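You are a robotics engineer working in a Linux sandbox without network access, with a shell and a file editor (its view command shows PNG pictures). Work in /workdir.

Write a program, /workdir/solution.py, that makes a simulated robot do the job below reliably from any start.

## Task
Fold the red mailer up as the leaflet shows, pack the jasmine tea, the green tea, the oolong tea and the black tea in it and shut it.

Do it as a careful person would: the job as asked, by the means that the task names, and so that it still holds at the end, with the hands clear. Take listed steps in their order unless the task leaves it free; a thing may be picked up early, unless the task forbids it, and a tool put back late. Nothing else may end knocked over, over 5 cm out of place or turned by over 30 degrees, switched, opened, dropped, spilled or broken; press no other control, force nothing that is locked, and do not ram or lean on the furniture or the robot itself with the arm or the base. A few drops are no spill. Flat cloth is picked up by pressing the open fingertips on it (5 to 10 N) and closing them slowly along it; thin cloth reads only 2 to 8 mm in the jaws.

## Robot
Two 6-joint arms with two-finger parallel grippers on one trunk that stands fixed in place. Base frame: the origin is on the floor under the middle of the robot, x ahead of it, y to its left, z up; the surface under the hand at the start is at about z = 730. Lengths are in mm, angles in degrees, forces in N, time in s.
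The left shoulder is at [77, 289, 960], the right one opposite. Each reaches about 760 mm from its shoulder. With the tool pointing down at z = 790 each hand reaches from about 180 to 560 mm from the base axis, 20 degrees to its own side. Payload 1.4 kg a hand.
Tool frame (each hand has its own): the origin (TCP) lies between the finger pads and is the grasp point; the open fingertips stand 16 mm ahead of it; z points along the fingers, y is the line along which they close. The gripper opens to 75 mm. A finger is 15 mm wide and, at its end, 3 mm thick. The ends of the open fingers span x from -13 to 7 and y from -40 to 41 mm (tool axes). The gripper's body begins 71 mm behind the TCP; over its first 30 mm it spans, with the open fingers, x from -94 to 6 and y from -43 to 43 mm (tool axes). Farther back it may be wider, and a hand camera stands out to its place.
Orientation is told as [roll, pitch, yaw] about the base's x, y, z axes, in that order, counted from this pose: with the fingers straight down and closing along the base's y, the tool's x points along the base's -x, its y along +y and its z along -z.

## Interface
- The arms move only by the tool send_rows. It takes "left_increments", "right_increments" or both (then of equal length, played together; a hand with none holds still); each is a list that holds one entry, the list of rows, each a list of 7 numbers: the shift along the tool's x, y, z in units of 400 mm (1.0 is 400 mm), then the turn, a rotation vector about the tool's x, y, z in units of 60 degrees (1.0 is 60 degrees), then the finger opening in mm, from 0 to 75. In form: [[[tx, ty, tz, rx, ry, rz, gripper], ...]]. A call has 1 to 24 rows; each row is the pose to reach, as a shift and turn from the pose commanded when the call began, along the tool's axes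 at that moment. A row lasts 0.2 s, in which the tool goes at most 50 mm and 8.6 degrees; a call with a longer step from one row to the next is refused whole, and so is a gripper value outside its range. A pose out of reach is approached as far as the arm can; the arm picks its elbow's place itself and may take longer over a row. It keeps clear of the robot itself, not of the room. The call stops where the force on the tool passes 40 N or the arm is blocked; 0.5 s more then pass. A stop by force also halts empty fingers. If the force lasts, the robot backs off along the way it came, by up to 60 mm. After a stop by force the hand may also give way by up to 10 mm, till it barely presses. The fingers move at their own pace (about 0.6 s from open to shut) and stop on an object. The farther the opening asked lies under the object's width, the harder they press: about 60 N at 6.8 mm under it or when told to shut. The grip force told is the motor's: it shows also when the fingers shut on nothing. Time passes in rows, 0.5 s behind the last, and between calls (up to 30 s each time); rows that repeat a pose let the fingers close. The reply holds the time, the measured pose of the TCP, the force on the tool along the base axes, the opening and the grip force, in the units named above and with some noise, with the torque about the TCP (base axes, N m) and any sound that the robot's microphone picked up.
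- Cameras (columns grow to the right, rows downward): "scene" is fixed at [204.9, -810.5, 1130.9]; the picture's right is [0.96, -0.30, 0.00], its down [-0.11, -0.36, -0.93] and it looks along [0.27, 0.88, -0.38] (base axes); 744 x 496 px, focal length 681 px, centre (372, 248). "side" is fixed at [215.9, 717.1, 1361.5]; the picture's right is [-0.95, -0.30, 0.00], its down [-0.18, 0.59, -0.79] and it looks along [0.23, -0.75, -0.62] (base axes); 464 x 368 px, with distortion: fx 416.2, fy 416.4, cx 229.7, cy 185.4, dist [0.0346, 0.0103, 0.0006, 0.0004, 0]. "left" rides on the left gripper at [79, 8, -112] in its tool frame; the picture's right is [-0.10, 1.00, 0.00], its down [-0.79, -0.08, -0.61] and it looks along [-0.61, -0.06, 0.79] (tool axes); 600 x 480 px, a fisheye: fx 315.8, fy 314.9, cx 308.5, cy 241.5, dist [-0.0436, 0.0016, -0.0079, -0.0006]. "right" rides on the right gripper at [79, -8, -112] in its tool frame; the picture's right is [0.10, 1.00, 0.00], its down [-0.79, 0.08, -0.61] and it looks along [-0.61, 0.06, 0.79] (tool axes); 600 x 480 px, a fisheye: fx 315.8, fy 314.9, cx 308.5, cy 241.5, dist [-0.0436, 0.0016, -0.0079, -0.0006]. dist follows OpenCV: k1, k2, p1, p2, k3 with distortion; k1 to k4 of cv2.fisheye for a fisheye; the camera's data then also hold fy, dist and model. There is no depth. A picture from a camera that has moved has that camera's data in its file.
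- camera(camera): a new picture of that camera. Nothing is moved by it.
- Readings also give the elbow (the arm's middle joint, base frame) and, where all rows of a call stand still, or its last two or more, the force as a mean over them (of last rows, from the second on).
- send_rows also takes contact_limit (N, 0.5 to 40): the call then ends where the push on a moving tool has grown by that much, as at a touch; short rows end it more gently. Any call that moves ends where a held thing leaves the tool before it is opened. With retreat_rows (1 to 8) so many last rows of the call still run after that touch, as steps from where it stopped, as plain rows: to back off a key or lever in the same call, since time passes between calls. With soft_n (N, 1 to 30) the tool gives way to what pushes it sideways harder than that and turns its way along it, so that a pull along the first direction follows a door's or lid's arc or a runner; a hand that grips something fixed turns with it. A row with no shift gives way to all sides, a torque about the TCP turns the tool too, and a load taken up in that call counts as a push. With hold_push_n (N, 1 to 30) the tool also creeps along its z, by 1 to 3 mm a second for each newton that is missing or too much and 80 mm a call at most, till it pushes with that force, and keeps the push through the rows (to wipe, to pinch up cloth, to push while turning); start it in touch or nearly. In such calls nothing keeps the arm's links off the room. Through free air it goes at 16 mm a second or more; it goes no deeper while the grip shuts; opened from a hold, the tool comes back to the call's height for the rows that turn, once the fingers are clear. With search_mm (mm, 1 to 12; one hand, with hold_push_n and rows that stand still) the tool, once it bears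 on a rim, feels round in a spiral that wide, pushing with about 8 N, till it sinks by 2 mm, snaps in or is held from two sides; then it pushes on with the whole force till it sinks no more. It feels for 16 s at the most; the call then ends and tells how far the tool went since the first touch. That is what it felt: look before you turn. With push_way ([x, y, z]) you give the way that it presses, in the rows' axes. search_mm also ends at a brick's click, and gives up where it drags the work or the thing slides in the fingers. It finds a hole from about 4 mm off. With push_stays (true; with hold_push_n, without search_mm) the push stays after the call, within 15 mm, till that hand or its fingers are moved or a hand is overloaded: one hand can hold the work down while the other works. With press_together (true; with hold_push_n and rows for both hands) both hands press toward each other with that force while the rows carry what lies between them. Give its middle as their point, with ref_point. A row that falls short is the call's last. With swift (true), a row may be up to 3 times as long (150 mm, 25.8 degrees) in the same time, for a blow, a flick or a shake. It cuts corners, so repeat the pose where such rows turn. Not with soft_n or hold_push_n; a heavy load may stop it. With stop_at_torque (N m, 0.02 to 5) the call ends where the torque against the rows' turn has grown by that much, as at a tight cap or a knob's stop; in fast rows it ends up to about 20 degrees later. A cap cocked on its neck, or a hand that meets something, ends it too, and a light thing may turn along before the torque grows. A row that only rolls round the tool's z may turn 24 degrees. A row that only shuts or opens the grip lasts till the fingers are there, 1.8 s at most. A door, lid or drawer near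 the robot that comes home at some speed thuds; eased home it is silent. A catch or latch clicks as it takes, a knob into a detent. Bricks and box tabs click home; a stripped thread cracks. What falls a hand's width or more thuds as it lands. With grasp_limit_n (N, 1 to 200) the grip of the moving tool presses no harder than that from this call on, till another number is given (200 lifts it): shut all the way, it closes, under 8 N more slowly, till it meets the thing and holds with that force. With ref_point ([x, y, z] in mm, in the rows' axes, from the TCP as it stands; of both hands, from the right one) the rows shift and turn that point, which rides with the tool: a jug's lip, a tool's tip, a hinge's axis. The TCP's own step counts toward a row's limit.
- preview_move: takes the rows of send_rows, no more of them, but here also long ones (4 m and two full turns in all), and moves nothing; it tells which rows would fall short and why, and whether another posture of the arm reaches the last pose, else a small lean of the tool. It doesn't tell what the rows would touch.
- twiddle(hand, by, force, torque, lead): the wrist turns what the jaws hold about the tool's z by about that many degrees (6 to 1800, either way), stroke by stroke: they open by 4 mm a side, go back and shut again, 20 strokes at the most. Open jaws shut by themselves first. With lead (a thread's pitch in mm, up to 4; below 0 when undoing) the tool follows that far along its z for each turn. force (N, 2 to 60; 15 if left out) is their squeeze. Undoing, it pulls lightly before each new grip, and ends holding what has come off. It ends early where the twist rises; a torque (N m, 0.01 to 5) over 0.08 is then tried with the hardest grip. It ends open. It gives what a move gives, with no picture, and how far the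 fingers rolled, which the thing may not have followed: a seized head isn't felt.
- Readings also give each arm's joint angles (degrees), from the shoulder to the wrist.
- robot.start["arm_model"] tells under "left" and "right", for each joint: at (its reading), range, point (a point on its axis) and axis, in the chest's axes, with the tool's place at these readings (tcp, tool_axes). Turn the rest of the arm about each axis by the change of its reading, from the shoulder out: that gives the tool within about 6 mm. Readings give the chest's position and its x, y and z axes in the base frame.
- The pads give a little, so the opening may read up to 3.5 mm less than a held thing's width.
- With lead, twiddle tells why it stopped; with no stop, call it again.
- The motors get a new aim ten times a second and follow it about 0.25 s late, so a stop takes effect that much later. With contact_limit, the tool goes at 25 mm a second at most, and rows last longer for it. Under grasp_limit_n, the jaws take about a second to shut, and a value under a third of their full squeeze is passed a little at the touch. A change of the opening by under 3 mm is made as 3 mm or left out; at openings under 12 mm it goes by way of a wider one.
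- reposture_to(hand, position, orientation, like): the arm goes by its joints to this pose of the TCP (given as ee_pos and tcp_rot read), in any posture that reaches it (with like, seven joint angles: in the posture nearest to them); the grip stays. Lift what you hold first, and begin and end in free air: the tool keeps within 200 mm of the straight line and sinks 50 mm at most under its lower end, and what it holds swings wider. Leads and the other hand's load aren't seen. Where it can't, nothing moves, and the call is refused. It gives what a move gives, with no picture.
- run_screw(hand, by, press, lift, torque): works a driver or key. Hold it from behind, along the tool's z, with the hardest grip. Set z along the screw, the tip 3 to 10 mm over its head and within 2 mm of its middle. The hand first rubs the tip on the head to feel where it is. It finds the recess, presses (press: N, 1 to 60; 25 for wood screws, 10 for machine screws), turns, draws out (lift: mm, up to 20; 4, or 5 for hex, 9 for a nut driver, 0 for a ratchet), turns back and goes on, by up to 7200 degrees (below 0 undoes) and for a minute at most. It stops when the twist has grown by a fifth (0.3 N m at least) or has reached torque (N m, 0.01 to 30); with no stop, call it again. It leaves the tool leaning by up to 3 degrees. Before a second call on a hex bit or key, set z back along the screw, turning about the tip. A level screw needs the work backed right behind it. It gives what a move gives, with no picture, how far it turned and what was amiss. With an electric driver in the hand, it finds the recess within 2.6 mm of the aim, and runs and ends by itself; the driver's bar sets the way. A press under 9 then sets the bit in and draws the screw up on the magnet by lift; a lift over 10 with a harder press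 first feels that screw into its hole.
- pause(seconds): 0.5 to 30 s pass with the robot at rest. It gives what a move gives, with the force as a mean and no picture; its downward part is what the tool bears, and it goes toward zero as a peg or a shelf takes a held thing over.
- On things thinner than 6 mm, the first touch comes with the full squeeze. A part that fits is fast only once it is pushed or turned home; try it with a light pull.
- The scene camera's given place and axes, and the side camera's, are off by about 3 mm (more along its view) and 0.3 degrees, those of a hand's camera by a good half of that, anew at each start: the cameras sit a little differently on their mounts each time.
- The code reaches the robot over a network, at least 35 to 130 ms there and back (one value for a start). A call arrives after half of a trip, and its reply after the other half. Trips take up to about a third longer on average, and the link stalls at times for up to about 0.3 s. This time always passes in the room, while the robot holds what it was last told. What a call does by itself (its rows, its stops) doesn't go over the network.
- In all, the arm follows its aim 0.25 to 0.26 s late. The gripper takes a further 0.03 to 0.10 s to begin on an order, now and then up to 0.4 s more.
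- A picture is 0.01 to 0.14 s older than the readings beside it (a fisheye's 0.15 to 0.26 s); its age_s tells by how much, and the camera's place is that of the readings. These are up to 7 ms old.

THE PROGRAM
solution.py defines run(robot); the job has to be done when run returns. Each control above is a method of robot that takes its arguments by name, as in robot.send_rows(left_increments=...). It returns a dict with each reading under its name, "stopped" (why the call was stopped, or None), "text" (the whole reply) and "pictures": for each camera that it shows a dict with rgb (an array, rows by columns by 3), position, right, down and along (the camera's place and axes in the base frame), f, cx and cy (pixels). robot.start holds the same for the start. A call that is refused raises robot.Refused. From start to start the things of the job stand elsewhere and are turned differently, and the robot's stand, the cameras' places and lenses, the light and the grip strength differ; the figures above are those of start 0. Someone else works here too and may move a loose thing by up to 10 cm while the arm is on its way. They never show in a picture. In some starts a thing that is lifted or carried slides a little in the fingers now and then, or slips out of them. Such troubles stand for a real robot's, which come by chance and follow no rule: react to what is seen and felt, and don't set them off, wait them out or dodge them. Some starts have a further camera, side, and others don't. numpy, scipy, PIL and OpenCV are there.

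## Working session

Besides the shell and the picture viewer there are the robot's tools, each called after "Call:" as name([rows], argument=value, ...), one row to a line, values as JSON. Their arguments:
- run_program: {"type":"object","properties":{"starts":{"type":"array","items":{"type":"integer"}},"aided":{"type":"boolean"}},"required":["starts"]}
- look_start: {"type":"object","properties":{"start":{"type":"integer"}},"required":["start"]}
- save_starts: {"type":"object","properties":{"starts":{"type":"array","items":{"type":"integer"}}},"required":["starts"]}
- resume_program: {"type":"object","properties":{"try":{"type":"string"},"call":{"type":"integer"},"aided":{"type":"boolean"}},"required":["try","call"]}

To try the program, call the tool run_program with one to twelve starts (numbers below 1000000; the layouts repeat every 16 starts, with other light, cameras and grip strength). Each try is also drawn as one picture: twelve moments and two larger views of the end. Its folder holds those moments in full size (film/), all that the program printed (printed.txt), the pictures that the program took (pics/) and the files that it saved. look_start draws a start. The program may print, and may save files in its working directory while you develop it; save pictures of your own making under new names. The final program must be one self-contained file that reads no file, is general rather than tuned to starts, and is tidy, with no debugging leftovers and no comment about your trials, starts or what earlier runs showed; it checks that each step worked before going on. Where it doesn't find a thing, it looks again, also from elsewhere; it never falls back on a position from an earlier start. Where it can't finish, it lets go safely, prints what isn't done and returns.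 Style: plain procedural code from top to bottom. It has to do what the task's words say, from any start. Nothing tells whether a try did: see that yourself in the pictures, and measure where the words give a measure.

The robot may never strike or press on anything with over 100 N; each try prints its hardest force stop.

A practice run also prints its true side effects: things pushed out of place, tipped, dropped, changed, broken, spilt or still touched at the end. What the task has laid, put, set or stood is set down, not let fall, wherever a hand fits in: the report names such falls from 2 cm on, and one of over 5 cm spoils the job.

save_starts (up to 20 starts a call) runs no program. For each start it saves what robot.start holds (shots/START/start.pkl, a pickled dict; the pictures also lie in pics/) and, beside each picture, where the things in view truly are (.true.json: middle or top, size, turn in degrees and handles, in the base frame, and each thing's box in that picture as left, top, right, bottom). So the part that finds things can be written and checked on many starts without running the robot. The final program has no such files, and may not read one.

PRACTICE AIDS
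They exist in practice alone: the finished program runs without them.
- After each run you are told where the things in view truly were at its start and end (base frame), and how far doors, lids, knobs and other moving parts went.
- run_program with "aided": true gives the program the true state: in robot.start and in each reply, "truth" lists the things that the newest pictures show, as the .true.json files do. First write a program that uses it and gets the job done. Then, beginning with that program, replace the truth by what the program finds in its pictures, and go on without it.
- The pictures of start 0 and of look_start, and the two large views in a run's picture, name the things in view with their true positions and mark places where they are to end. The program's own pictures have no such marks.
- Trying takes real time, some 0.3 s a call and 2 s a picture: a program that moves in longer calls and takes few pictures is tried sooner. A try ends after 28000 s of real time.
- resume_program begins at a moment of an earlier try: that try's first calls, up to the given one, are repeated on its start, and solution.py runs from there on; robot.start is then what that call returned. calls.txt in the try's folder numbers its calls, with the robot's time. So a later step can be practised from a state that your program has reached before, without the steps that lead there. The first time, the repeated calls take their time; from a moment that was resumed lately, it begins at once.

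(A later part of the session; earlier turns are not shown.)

```bash
cd /workdir && cat solution.py && cat dev.py && ls runs | tail -5
```

```text
import sys; sys.path.insert(0,'/workdir')
from dev import *
def scoop(side,outer,r,tilt,gap,u=34,pitch=54):
    g=SIDE[side]
    C=carried(side+' outer',{side+' outer':outer})
    return at(apply(C,[u,g*(92+r),0]),turn(X,-g*tilt)@turn(Y,-pitch),(2,g*gap/2,16))
@guarded
def run(robot):
    load(robot,'/workdir/runs/072_start6/c13.pkl')
    P=(13,0,-72)
    for z,f in ((21,0),(19,8),(19,13)):
        go(R,scoop(R,90,z,0,10),step=4,force=-Z*f,lever=P,hold=2); trace(str((z,f)),R)
    go(R,scoop(R,90,19,0,8),force=-Z*4,lever=P)
    go(R,scoop(R,90,19,0,8),gap=[0],lever=P,hold=6,grasp_limit_n=8); trace('shut',R)
    save('c14')
    for f in (12,18,23,27):
        go(R,scoop(R,90,18,0,8),force=-Z*f,lever=P,hold=3); trace(str(f),R)
    go(R,scoop(R,90,19,0,8),force=-Z*2,lever=P,hold=2); trace('ease',R)
    go(R,s.arm[R].aim,gap=[22],lever=P,hold=3); trace('open',R)
    go(R,backed(s.arm[R].aim,0,15),force=np.zeros(3),hold=3); trace('up',R)
    look('end',R,'scene')
    save('c15')
"development helpers: checkpoints, truth, dry runs"
import pickle,sys,os,time,traceback
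import core
from core import *
np.set_printoptions(precision=1,suppress=True,linewidth=200)
s.n=0; s.truth={}; s.dry=False; s.verbose=False
SHORT={'front wall':'front','back wall':'back','tuck flap':'tuck'}
def short(n):
    n=n[len('red mailer '):]
    return SHORT.get(n,n.replace(' wall top',' top').replace(' wall','').replace('lid wing','wing'))
def take_truth(r):
    for t in r.get('truth') or []: s.truth[t['name']]=t; t['call']=s.n
_call=core.call
def call(name,**kw):
    if s.dry: return None
    s.n+=1
    try: r=_call(name,**kw)
    except Trouble: raise
    take_truth(r)
    if name!='camera':
        for l in r['text'].split('\n'):
            if not (l.startswith(('left_','right_','clock','chest')) or 'allow a turn' in l): print('  !',s.n,l)
    return r
core.call=call
def save(name):
    if s.dry: return
    pickle.dump({k:v for k,v in s.__dict__.items() if k not in('robot','reply','dry','verbose')},open(name+'.pkl','wb')); print('CHECKPOINT',name,'call',s.n)
def load(robot,f):
    s.__dict__.update(pickle.load(open(f,'rb'))); s.robot=robot; s.reply=robot.start
def true_angles(): return {short(n):t['now'] for n,t in s.truth.items() if 'now' in t}
def true_box():
    m=s.truth['red mailer']; return on_table(*m['centre'][:2],m['yaw']+90)
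def true_teas(): return {n:rigid([*t['centre'][:2],t['centre'][2]-10],turn(Z,t['yaw'])) for n,t in s.truth.items() if n.endswith(' tea')}
def state(tag=''):
    if s.dry: return print(tag)
    m=s.truth.get('red mailer')
    if m: print(tag,'T',*np.int32(m['centre'][:2]),int(wrap(m['yaw']+90)),m.get('tilt') or '',' '.join('%s%s%d'%(''.join(w[0] for w in short(n).split()) if ' ' in short(n) else short(n),'=' if t['call']==s.n else '~',round(t['now'])) for n,t in s.truth.items() if abs(t.get('now',0))>1))
def look(tag,*cams):
    for c in cams or ('scene',): call('camera',camera=c)
    state(tag)
def show(tag,h,point=TIP):
    if s.dry: return
    a=s.arm[h]; M=inv(s.box)@tool(h); A=inv(s.box)@a.aim; t=np.r_[point,1]
    print(tag,h[0],'tip',M[:3]@t,'err',(M-A)[:3]@t,np.degrees(rotvec(M[:3,:3]@A[:3,:3].T)).round(),'F',s.reply[h+'_wrist_force'],'g',s.reply[h+'_finger_gap'],end=' '); state()
def guarded(main):
    def run(robot):
        try: main(robot)
        except Trouble as e: print('ERR',e,[(f.name,f.lineno) for f in traceback.extract_tb(sys.exc_info()[2])][1:]); look('end',L,R,'scene')
    return run
def make_dry():
    s.dry=True
    def send(plans,**kw):
        for h,rows in plans.items():
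            a=s.arm[h]; worst={}; m=99; other=balls_now(OTHER[h]); F=folded(s.angles); j3=999
            for r in rows:
                m=min(m,spare(a,r.told)); j3=min(j3,np.degrees(r.q[2]))
                b=arm_balls(a.true,r.q,r.gap)
                for k,v in room(b[b[:,3]>4],other,F).items(): worst[k]=min(worst.get(k,999),v)
            a.q=a.motors=r.q; a.gap=r.gap
            st=[f for f in traceback.extract_stack() if f.name not in('send','follow','go','travel','play')][-2:]
            bad={k:round(v) for k,v in worst.items() if v<{'table':2,'mailer':-7}.get(k,12)}
            if m<8 or j3<48 or bad or s.verbose: print('   ',*[f'{f.name}:{f.lineno}' for f in st],h,'marg %.0f'%m,np.degrees(r.q).round(),bad)
    core.send=send
    def rest(h,lift=0):
        a=s.arm[h]; a.command=forward(a.read,a.motors)[0]; a.aim,a.aim_q,a.force,a.way,a.lost=tool(h),a.q,np.zeros(3),np.zeros(6),False
    core.rest=rest; globals()['rest']=rest
    s.dry_gap=True

def trace(tag,h=None,point=TIP):
    if s.dry: return
    if h: print(tag,h[0],tip(h,point),'g',s.reply[h+'_finger_gap'],s.reply[h+'_gripper_force'],'F',s.reply[h+'_wrist_force'],end=' ')
    state('' if h else tag)
core.trace=trace
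_survey=core.survey
def survey(cameras,*a,**k):
    if s.dry: return
    fit=_survey(cameras,*a,**k)
    print('survey',s.box[:2,3],'%.1f q %.2f n %d'%(heading(s.box),fit.quality,fit.count),{n:'%.0f+-%.0f'%(s.angles[n],v) for n,v in fit.sd.items()},end=' '); state(); return fit
core.survey=survey
069_start6
070_start6
071_start6
072_start6
073_start6
```

```bash
cd /workdir && cat src/a_math.py src/b_model.py src/c_arm.py
```

```text
import re
from types import SimpleNamespace

import cv2
import numpy as np
from scipy.optimize import least_squares
from scipy.spatial.transform import Rotation

L, R = 'left', 'right'
HANDS = (L, R)
SIDE = {L: 1, R: -1}
OTHER = {L: R, R: L}
X, Y, Z = np.eye(3)
DOWN = np.diag([-1., 1, -1])
TIP = (2, 0, 16)
inv, norm = np.linalg.inv, np.linalg.norm
s = SimpleNamespace()


class Trouble(Exception):
    """A move could not be made as planned."""


# ---------------------------------------------------------------- poses

def rotm(axis, angle):
    K = np.array([[0, -axis[2], axis[1]], [axis[2], 0, -axis[0]], [-axis[1], axis[0], 0]])
    return np.eye(3) + np.sin(angle) * K + (1 - np.cos(angle)) * K @ K


def turn(axis, degrees):
    return rotm(axis, np.radians(degrees))


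def rotvec(M):
    v = np.array([M[2, 1] - M[1, 2], M[0, 2] - M[2, 0], M[1, 0] - M[0, 1]]) / 2
    n = norm(v)
    return v if n < 1e-9 else v / n * np.arctan2(n, (np.trace(M[:3, :3]) - 1) / 2)


def unrotvec(v):
    n = norm(v)
    return rotm(v / n, n) if n > 1e-12 else np.eye(3)


def rigid(p, rot=np.eye(3)):
    M = np.eye(4)
    M[:3, :3], M[:3, 3] = rot, p
    return M


def twist(x):
    return rigid(x[:3], unrotvec(x[3:]))


def square(rot):
    U, _, V = np.linalg.svd(rot)
    return U @ V


def apply(M, points):
    return np.asarray(points, float) @ M[:3, :3].T + M[:3, 3]


def between(A, B, t):
    return rigid(A[:3, 3] + (B[:3, 3] - A[:3, 3]) * t, A[:3, :3] @ unrotvec(rotvec(A[:3, :3].T @ B[:3, :3]) * t))


def apart(A, B):
    return norm(A[:3, 3] - B[:3, 3]), np.degrees(norm(rotvec(A[:3, :3].T @ B[:3, :3])))


def on_table(x, y, heading):
    return rigid([x, y, s.table], turn(Z, heading))


def heading(M):
    return np.degrees(np.arctan2(M[1, 0], M[0, 0]))


def wrap(degrees, period=360):
    return (degrees + period / 2) % period - period / 2


def cos(degrees):
    return np.cos(np.radians(degrees))


def sin(degrees):
    return np.sin(np.radians(degrees))


# ---------------------------------------------------------------- the mailer
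# Its frame has the origin under the middle of the floor, x toward the lid and z up.
# A panel is (parent, point of its crease, direction away from the crease, outline when flat).

def mailer_panels():
    def whole(half):
        return half + [(u, -v) for u, v in half[::-1]]

    panels = {
        'floor': (None, None, None, whole([(-56, 92), (56, 92)])),
        'front': ('floor', (-56, 0), (-1, 0), whole([(-56, 90), (-114.5, 90), (-114.5, 10), (-111.5, 7), (-104.5, 2)])),
        'back': ('floor', (56, 0), (1, 0), whole([(56, 90), (114.7, 90)])),
        'lid': ('back', (114.7, 0), (1, 0), whole([(114.7, 83.3), (224, 83.3)])),
        'tuck': ('lid', (224, 0), (1, 0), whole([(224, 78.5), (258, 78.5), (265, 77), (272, 72.5), (276, 66), (277.5, 58)]))}
    ear = [(59, 89), (112.5, 89), (111, 116), (97, 141.3), (62, 141.3), (59, 138)]
    wing = [(118.5, 82), (120, 93), (125, 103), (135, 114), (148, 123.5), (163, 132.5), (202.5, 132.5), (218.5, 84), (218.5, 82)]
    for side, g in SIDE.items():
        for name, parent, crease, outline in (
                ('front ear', 'front', 89, [(-u, v) for u, v in ear]),
                ('back ear', 'back', 89, ear),
                ('outer', 'floor', 92, [(-57, 92), (57, 92), (57, 150.5), (-57, 150.5)]),
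                ('top', side + ' outer', 150.5, [(-55, 150.5), (55, 150.5), (55, 156.3), (-55, 156.3)]),
                ('inner', side + ' top', 156.3, [(-53.5, 156.3), (53.5, 156.3), (50.7, 213.3), (-50.7, 213.3)]),
                ('wing', 'lid', 82, wing)):
            panels[f'{side} {name}'] = (parent, (0, g * crease), (0, g), [(u, g * v) for u, v in outline])
    return panels


def flat_maps():
    """Maps of the flat blank, a pixel to the mm: which panel lies there, and how far each panel is."""
    label = np.full((900, 900), 255, np.uint8)
    far = []
    for k, panel in enumerate(PANELS.values()):
        mask = np.zeros((900, 900), np.uint8)
        cv2.fillPoly(mask, [np.int32((np.array(panel[3])[:, ::-1] + 450) * 16)], 1, shift=4)
        label[mask > 0] = k
        far.append(cv2.distanceTransform(1 - mask, cv2.DIST_L2, 5))
    return label, np.array(far)


def rim_points():
    """Points round every panel: panel number, place, outward normal, and whether the card is cut there."""
    out = []
    for k, panel in enumerate(PANELS.values()):
        A = np.array(panel[3], float)
        B = np.roll(A, -1, 0)
        sense = np.sign((A[:, 0] * B[:, 1] - A[:, 1] * B[:, 0]).sum())
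        for a, b in zip(A, B):
            count = int(norm(b - a) / 5)
            n = np.array([b[1] - a[1], a[0] - b[0]]) * sense / norm(b - a)
            for t in (np.arange(count) + .5) / max(count, 1):
                p = a + (b - a) * t
                out.append([k, *p, 1, *n, 0, LABEL[tuple(np.int32(p + n * 1.4 + 450.5))] in (255, k)])
    out = np.array(out)
    return out[:, 0].astype(int), out[:, 1:4], out[:, 4:7], out[:, 7] > 0


PANELS = mailer_panels()
NAMES = list(PANELS)
LABEL, FAR = flat_maps()
RIM_PANEL, RIM_POINT, RIM_NORMAL, RIM_CUT = rim_points()
CREASE = dict(front=1.6, back=1.6, lid=1.5, tuck=1.4, ear=.47, wing=.9, outer=1)  # N mm to the degree
TEA = np.array([46., 70, 20])


def folded(angles):
    """For each panel the transform from the flat blank to where these crease angles put it."""
    out = {}
    for name, (parent, p, d, _) in PANELS.items():
        out[name] = out[parent] if parent else np.eye(4)
        if parent and angles.get(name):
            rot, p = turn([d[1], -d[0], 0], angles[name]), np.array([*p, 1.])
            out[name] = out[parent] @ rigid(p - rot @ p, rot)
    return np.array(list(out.values()))


def carried(name, angles):
    return folded(angles)[NAMES.index(name)]


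def card_distance(points, folds):
    """Distance from each point (mailer frame) to each panel."""
    q = (points[None] - folds[:, None, :3, 3]) @ folds[:, :3, :3]
    i = np.clip(q[..., :2] + 450.5, 0, 899).astype(int)
    return np.hypot(FAR[np.arange(len(folds))[:, None], i[..., 0], i[..., 1]], q[..., 2] - 1) - 1


# ---------------------------------------------------------------- the arms

JOINTS = [0, 1, 3, 4, 5, 6]
STIFFNESS = np.array([80, 80, 80, 10, 10, 10.])
PLAY = np.radians([.18, 0, 0, 0, .13, .1])
SAG = np.radians([0, 0, .1, .3, .1, 0])
FINGER = np.array([(5.5, 14.5), (-1.5, 14.5), (5, 5), (-10, 5), (4, -5), (-8, -5), (-18, -5), (3, -15), (-12, -15), (-26, -15),
                   (2, -27), (-18, -27), (-38, -27), (0, -39), (-25, -39), (-55, -39), (-2, -51), (-25, -51), (-50, -51),
                   (-75, -48), (-95, -51)])
PALM = np.array([(x, y, -76, 16) for x in (-80, -56, -32, -8) for y in (-30, 0, 30)] + [(-72, 0, -98, 18)]
                + [(-44, 0, z, 31) for z in (-100, -125, -150)] + [(15, 0, -122, 8), (45, 0, -122, 8), (85, 0, -120, 22)])


def read_chain(start, h):
    m = start['arm_model'][h]
    chest = rigid(np.round(start['chest position']), square(np.array(start['chest axes']).T))
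    axes = np.array(m['axis'])[JOINTS] @ chest[:3, :3].T
    return SimpleNamespace(zero=np.radians(m['at'])[JOINTS], points=apply(chest, m['point'])[JOINTS],
                           axes=axes / norm(axes, axis=1)[:, None],
                           tool=chest @ rigid(m['tcp'], square(np.array(m['tool_axes']).T)))


def corrected(chain, offsets, base):
    return SimpleNamespace(zero=chain.zero - offsets, points=apply(base, chain.points),
                           axes=chain.axes @ base[:3, :3].T, tool=base @ chain.tool)


def forward(chain, q):
    """Tool pose, and the places and directions of the joint axes."""
    rot, shift, points, axes = np.eye(3), np.zeros(3), [], []
    for axis, point, angle in zip(chain.axes, chain.points, q - chain.zero):
        axes.append(rot @ axis)
        points.append(rot @ point + shift)
        step = rotm(axis, angle)
        shift = shift + rot @ (point - step @ point)
        rot = rot @ step
    return rigid(shift, rot) @ chain.tool, np.array(points), np.array(axes)


def jacobian(chain, q):
    M, points, axes = forward(chain, q)
    return M, np.vstack([np.cross(axes, M[:3, 3] - points).T, axes.T])


def inverse(chain, M, q):
    """Joint angles near q for the tool pose M; None where there are none."""
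    weight = np.array([1, 1, 1, 200, 200, 200.])
    for _ in range(30):
        F, J = jacobian(chain, q)
        e = np.r_[M[:3, 3] - F[:3, 3], rotvec(M[:3, :3] @ F[:3, :3].T)] * weight
        if np.abs(e).max() < .02:
            return q
        J = J * weight[:, None]
        d = np.linalg.solve(J.T @ J + np.eye(6) * 4, J.T @ e)
        q = q + d * min(1, .4 / np.abs(d).max())
    return None


def gravity(chain, q):
    """Torque (N m) of the arm's weight about each joint."""
    M, P, axes = forward(chain, q)
    centres = np.array([(P[1] + P[2]) / 2, (P[2] + P[3]) / 2, P[4], M[:3] @ [-35, 0, -110, 1]])
    masses = np.array([1.2, 1, .8, 1]) * (np.arange(6)[:, None] <= [1, 2, 3, 5])
    return -np.cross(axes, masses @ centres - masses.sum(1)[:, None] * P)[:, 2] / 102


def spare(a, q):
    """Degrees left to the nearest joint limit."""
    return -99 if q is None else np.degrees(np.minimum(q - a.range[:, 0], a.range[:, 1] - q)).min()


def posture(h, M):
    """Joint angles for the true tool pose M, in the arm's usual posture."""
    a = s.arm[h]
    wrist = M[:3] @ [-44, 0, -150, 1] - a.read.points[0]
    q = np.radians([0, 35, 95, 45, 90, 0])
    q[0] = -np.arctan2(wrist[1], wrist[0])
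    F, _, axes = forward(a.true, q)
    q[5] = np.clip(rotvec(M[:3, :3] @ F[:3, :3].T) @ axes[5], -2, 2)
    return inverse(a.true, M, q)


def hand_balls(gap):
    """Balls (x, y, z, radius) that fill the gripper and its camera, in the tool frame."""
    r = np.minimum((3 + (14.5 - FINGER[:, 1]) * .28) / 2, np.interp(FINGER[:, 0], [-95, -50], [6, 11]))
    rails = [(x, g * max(54 - gap / 2, 30), -78, 8) for x in (-6, -82) for g in (-1, 1)]
    return np.vstack([np.c_[FINGER[:, 0], g * (gap / 2 + r), FINGER[:, 1], r] for g in (-1, 1)] + [PALM, rails])


def arm_balls(chain, q, gap):
    M, P, axes = forward(chain, q)
    hand = hand_balls(gap)
    out = axes[4] * np.sign(axes[4] @ (P[4] - P[5]))
    links = [(*(P[4] + out * k), 31) for k in (-35, -5, 20)] + [(*((P[3] + P[4]) / 2), 35)]
    links += [(*(P[3] + (P[2] - P[3]) * k), 42) for k in np.linspace(0, 1, 6)]
    return np.vstack([np.c_[apply(M, hand[:, :3]), hand[:, 3]], links])


def balls_now(h):
    a = s.arm[h]
    return arm_balls(a.true, a.q, a.gap)


def ball_gap(A, B):
    return (norm(A[:, None, :3] - B[None, :, :3], axis=2) - A[:, None, 3] - B[None, :, 3]).min()


def room(balls, other, folds):
    """Distances from an arm to the other arm, the robot's stand, the leaflet, the table, the mailer and the teas."""
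    p, r = balls[:, :3], balls[:, 3]
    height = p[:, 2] - s.table
    out = {'arm': ball_gap(balls, other) - 10,
           'stand': (np.hypot(np.maximum(p[:, 0] - 170, 0), np.maximum(p[:, 2] - 850, 0)) - r).min(),
           'leaflet': (650 + .4 * height - p[:, 0] - r).min(),
           'table': (height - r).min(),
           'mailer': (card_distance(apply(inv(s.box), p), folds) - r).min()}
    for name, place in s.teas.items():
        out[name] = (norm(np.maximum(np.abs(apply(inv(place), p) - [0, 0, 10]) - TEA / 2, 0), axis=1) - r).min()
    return out


# ---------------------------------------------------------------- talking to the robot

def reading(reply, h):
    rot = Rotation.from_euler('xyz', reply[h + '_tcp_rot'], degrees=True).as_matrix()
    return rigid(reply[h + '_ee_pos'], rot @ DOWN)


def camera_pose(picture):
    return rigid(picture['position'], square(np.stack([picture[k] for k in ('right', 'down', 'along')], 1)))


def note(reply):
    """Keep the reply, and where the joints truly stand, with their play and sag."""
    s.reply = reply
    s.heard += reply['text'].lower().count('click')
    for h, a in s.arm.items():
        rough = np.radians(reply[h + '_joint angles'])[JOINTS]
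        q = inverse(a.read, reading(reply, h), rough)
        q = rough if q is None else q
        a.play = np.clip(a.play - (q - a.motors), -PLAY, PLAY)
        a.motors = q
        a.q = q + a.play + SAG * gravity(a.read, q)


def call(name, **arguments):
    try:
        reply = getattr(s.robot, name)(**arguments)
    except s.robot.Refused as refusal:
        raise Trouble(f'{name} was refused: {refusal}')
    if name != 'camera':
        note(reply)
    return reply


def tool(h):
    return forward(s.arm[h].true, s.arm[h].q)[0]


def tip(h, point=TIP):
    """Where a point of the tool is, in the mailer's frame."""
    return apply(inv(s.box) @ tool(h), point)


def rest(h, lift=0):
    """Drop the push of a hand and make its commanded pose known again."""
    a = s.arm[h]
    M = rigid([0, 0, lift]) @ reading(s.reply, h)
    call('reposture_to', hand=h, position=M[:3, 3].tolist(),
         orientation=Rotation.from_matrix(M[:3, :3] @ DOWN).as_euler('xyz', degrees=True).tolist())
    a.command, a.aim, a.aim_q, a.force, a.way, a.lost = M, tool(h), a.q, np.zeros(3), np.zeros(6), False


def begin(robot):
    start = robot.start
    s.robot, s.arm, s.heard, s.table, s.angles, s.teas, s.sightings = robot, {}, 0, 730., {}, {}, []
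    s.fixed = {c: camera_pose(p) for c, p in start['pictures'].items() if c not in HANDS}
    for h in HANDS:
        chain, mount = read_chain(start, h), inv(reading(start, h)) @ camera_pose(start['pictures'][h])
        s.arm[h] = SimpleNamespace(read=chain, true=chain, range=np.radians(start['arm_model'][h]['range'])[JOINTS],
                                   motors=np.radians(start[h + '_joint angles'])[JOINTS], play=np.zeros(6),
                                   gap=start[h + '_finger_gap'], holds=None, told_mount=mount, mount=mount)
    note(start)
    for h in HANDS:
        rest(h)


def send(plans, **options):
    """Turn planned joint angles into rows and send them."""
    poses = [{h: (forward(s.arm[h].read, row.told)[0], row.gap) for h, row in zip(plans, rows)} for rows in zip(*plans.values())]
    while poses:
        rows, last = [], {h: s.arm[h].command for h in plans}
        for i, pose in enumerate(poses):
            parts = int(max(max(np.divide(apart(last[h], pose[h][0]), (48, 8.3))) for h in plans)) + 1
            rows += [(i + (k + 1) // parts, {h: (between(last[h], M, (k + 1) / parts), gap) for h, (M, gap) in pose.items()})
                     for k in range(parts)]
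            last = {h: pose[h][0] for h in plans}
        rows, arguments = rows[:24], {}
        for h in plans:
            steps = [(inv(s.arm[h].command) @ row[h][0], row[h][1]) for _, row in rows]
            arguments[h + '_increments'] = [[[*(D[:3, 3] / 400).tolist(), *(np.degrees(rotvec(D)) / 60).tolist(), float(gap)]
                                             for D, gap in steps]]
        reply = call('send_rows', **arguments, **options)
        parted = re.search(r'stopped in row (\d+).*left the tool', reply['text'])
        done, end = rows[min(int(parted[1]), len(rows)) - 1 if parted else -1]
        for h in plans:
            s.arm[h].command, s.arm[h].gap = reading(reply, h) if parted else end[h][0], end[h][1]
        if 'short by' in reply['text'] or reply['stopped'] and (not parted or any(s.arm[h].holds for h in plans)):
            for h in plans:
                s.arm[h].lost = True
            raise Trouble(f"the move ended early: {reply['stopped'] or 'out of reach'}")
        poses = poses[min(done, len(poses) - 1) if parted else done:]


def plan(h, path, gaps=None, forces=None, hold=1, lever=(0, 0, 0)):
    """Commands that lead the tool through true poses: they run ahead by the joints' friction and by the push wanted."""
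    a = s.arm[h]
    count = len(path)

    def per_row(value, now):
        value = np.array(now if value is None else value, float)
        if value.ndim == np.ndim(now):
            value = np.linspace(now, value, count + 1)[1:]
        return list(value) + [value[-1]] * (count + hold - len(value))

    q, rows = a.aim_q, []
    since, way = q if a.force.any() else a.q, a.way
    for i, (M, gap, force) in enumerate(zip(list(path) + [path[-1]] * hold, per_row(gaps, a.gap), per_row(forces, a.force))):
        q = inverse(a.true, M, q)
        if q is None:
            raise Trouble(f'the {h} hand cannot reach that far')
        moving = np.abs(q - since) > np.radians(.12)
        way = np.where(moving, np.sign(q - since), way * (.6 if i < count else 1))
        since = np.where(moving, q, since)
        load = gravity(a.true, q)
        friction = np.radians([.4, .35, .3, .9, .95, 1] + np.abs(load) * [0, .1, .11, .25, 1, 0])
        wrench = np.r_[force, np.cross(M[:3, :3] @ lever, force)]
        told = q - SAG * load + way * (friction + PLAY) + jacobian(a.true, q)[1].T @ wrench / 1000 / STIFFNESS
        if spare(a, told) < 1.2:
            raise Trouble(f'the {h} arm is at a joint limit')
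        rows.append(SimpleNamespace(aim=M, q=q, told=told, gap=gap, force=force, way=way))
    return rows


def play(plans, **options):
    """Run the plans of one hand or of both."""
    for i in range(len(next(iter(plans.values())))):
        true, told = [], []
        for h, a in s.arm.items():
            row = plans[h][i] if h in plans else SimpleNamespace(q=a.q, told=a.motors, gap=a.gap)
            true.append(arm_balls(a.true, row.q, row.gap))
            told.append(arm_balls(a.read, row.told, row.gap))
        if min(ball_gap(*true), ball_gap(*told) + 15) < 3:
            raise Trouble('the hands would meet')
    send(plans, **options)
    for h, rows in plans.items():
        a, end = s.arm[h], rows[-1]
        a.aim, a.aim_q, a.force, a.way = end.aim, end.q, end.force, end.way


def follow(h, path, gaps=None, forces=None, hold=1, lever=(0, 0, 0), **options):
    play({h: plan(h, path, gaps, forces, hold, lever)}, **options)


def go(h, *poses, step=30, gap=None, force=None, hold=1, **options):
    """Straight moves through the poses, at most step mm to a row."""
    path, A = [], s.arm[h].aim
    for B in poses:
        count = int(max(np.divide(apart(A, B), (step, 6)))) + 1
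        path += [between(A, B, (i + 1) / count) for i in range(count)]
        A = B
    follow(h, path, gap, force, hold, **options)


def backed(M, back=0, up=0):
    """The tool pose M drawn back along the fingers and lifted."""
    return rigid([0, 0, up]) @ M @ rigid([0, 0, -back])


def travel(h, M, gap=None, hold=2):
    """A free move to M by way of the joints, round whatever is known to be in the way."""
    a = s.arm[h]
    gap = a.gap if gap is None else gap
    other, folds = balls_now(OTHER[h]), folded(s.angles)
    first, last = a.aim_q, posture(h, M)
    if spare(a, last) < 3:
        raise Trouble(f'the {h} hand cannot take that pose')

    def free(q):
        return np.array(list(room(arm_balls(a.true, q, max(gap, a.gap)), other, folds).values()))

    def leg(p, q, step):
        count = int(max(np.divide(apart(forward(a.true, p)[0], forward(a.true, q)[0]), (step, step / 6)).max(),
                        np.degrees(np.abs(q - p).max()) * 6 / step)) + 1
        return list(np.linspace(p, q, count + 1)[1:])

    ends = [(forward(a.true, q)[0], free(q)) for q in (first, last)]

    def passable(p, q):
        for k in leg(p, q, 18)[::-1]:
            here = forward(a.true, k)[0]
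            need = np.minimum(20, np.min([gaps - 2 + .1 * apart(end, here)[0] for end, gaps in ends], 0))
            if (free(k) < need).any():
                return False
        return True

    def detours(end):
        poses = [backed(end, back, up) for back, up in ((0, 30), (40, 0), (20, 60), (80, 0), (50, 110), (120, 40), (0, 170))]
        return [q for q in (posture(h, P) for P in poses) if spare(a, q) > 4]

    route = [first, last]
    if not passable(first, last):
        outs = [first] + [q for q in detours(ends[0][0]) if passable(first, q)]
        ins = [last] + [q for q in detours(ends[1][0]) if passable(q, last)]
        pairs = sorted(((p, q) for p in outs for q in ins), key=lambda pq: norm(pq[0] - first) + norm(pq[1] - last))
        route = next(([first, p, q, last] for p, q in pairs if passable(p, q)), None)
        for height in (900, 970):
            for y in (150, 300, 420):
                via = posture(h, rigid([360, SIDE[h] * y, height], turn(Y, -20) @ DOWN)) if route is None else None
                p = None if via is None else next((p for p in outs if passable(p, via)), None)
                q = None if p is None else next((q for q in ins if passable(via, q)), None)
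                route = route if q is None else [first, p, via, q, last]
        if route is None:
            raise Trouble(f'no free way for the {h} hand')
    joints = [k for p, q in zip(route, route[1:]) if p is not q for k in leg(p, q, 40) + [q]]
    follow(h, [forward(a.true, q)[0] for q in joints], gap, np.zeros(3), hold)


def attitude(h, yaw=0, pitch=0, lean=0):
    """Yaw turns the fingers' sloping side inward, pitch points them toward that side, lean points them inward."""
    return turn(Z, -SIDE[h] * yaw) @ turn(Y, -pitch) @ turn(X, -SIDE[h] * lean)


def at(p, rot, point=TIP, frame=None):
    """The tool pose that has the given point of the tool at p of the mailer's frame."""
    rot = rot @ DOWN
    return (s.box if frame is None else frame) @ rigid(np.array(p, float) - rot @ point, rot)


def pointing(azimuth, tilt, spin=0):
    """The fingers tilted from straight down toward an azimuth, after a spin about the vertical."""
    return turn(Z, azimuth) @ turn(Y, -tilt) @ turn(Z, spin - azimuth)



def grasp(name, along, reach, slant=0, toe=1):
    """The tool round a panel of the flat blank: the tips reach mm from its crease, the fingers slanted along the crease."""
    _, p, d, _ = PANELS[name]
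    d = np.array([*d, 0.])
    e = np.abs(np.cross(Z, d))
    x, z = -toe * (e * cos(slant) + d * sin(slant)), e * sin(slant) - d * cos(slant)
    rot = np.stack([x, np.cross(z, x), z], 1)
    return rigid([*p, 1] + d * reach + e * along - rot @ TIP, rot)
```

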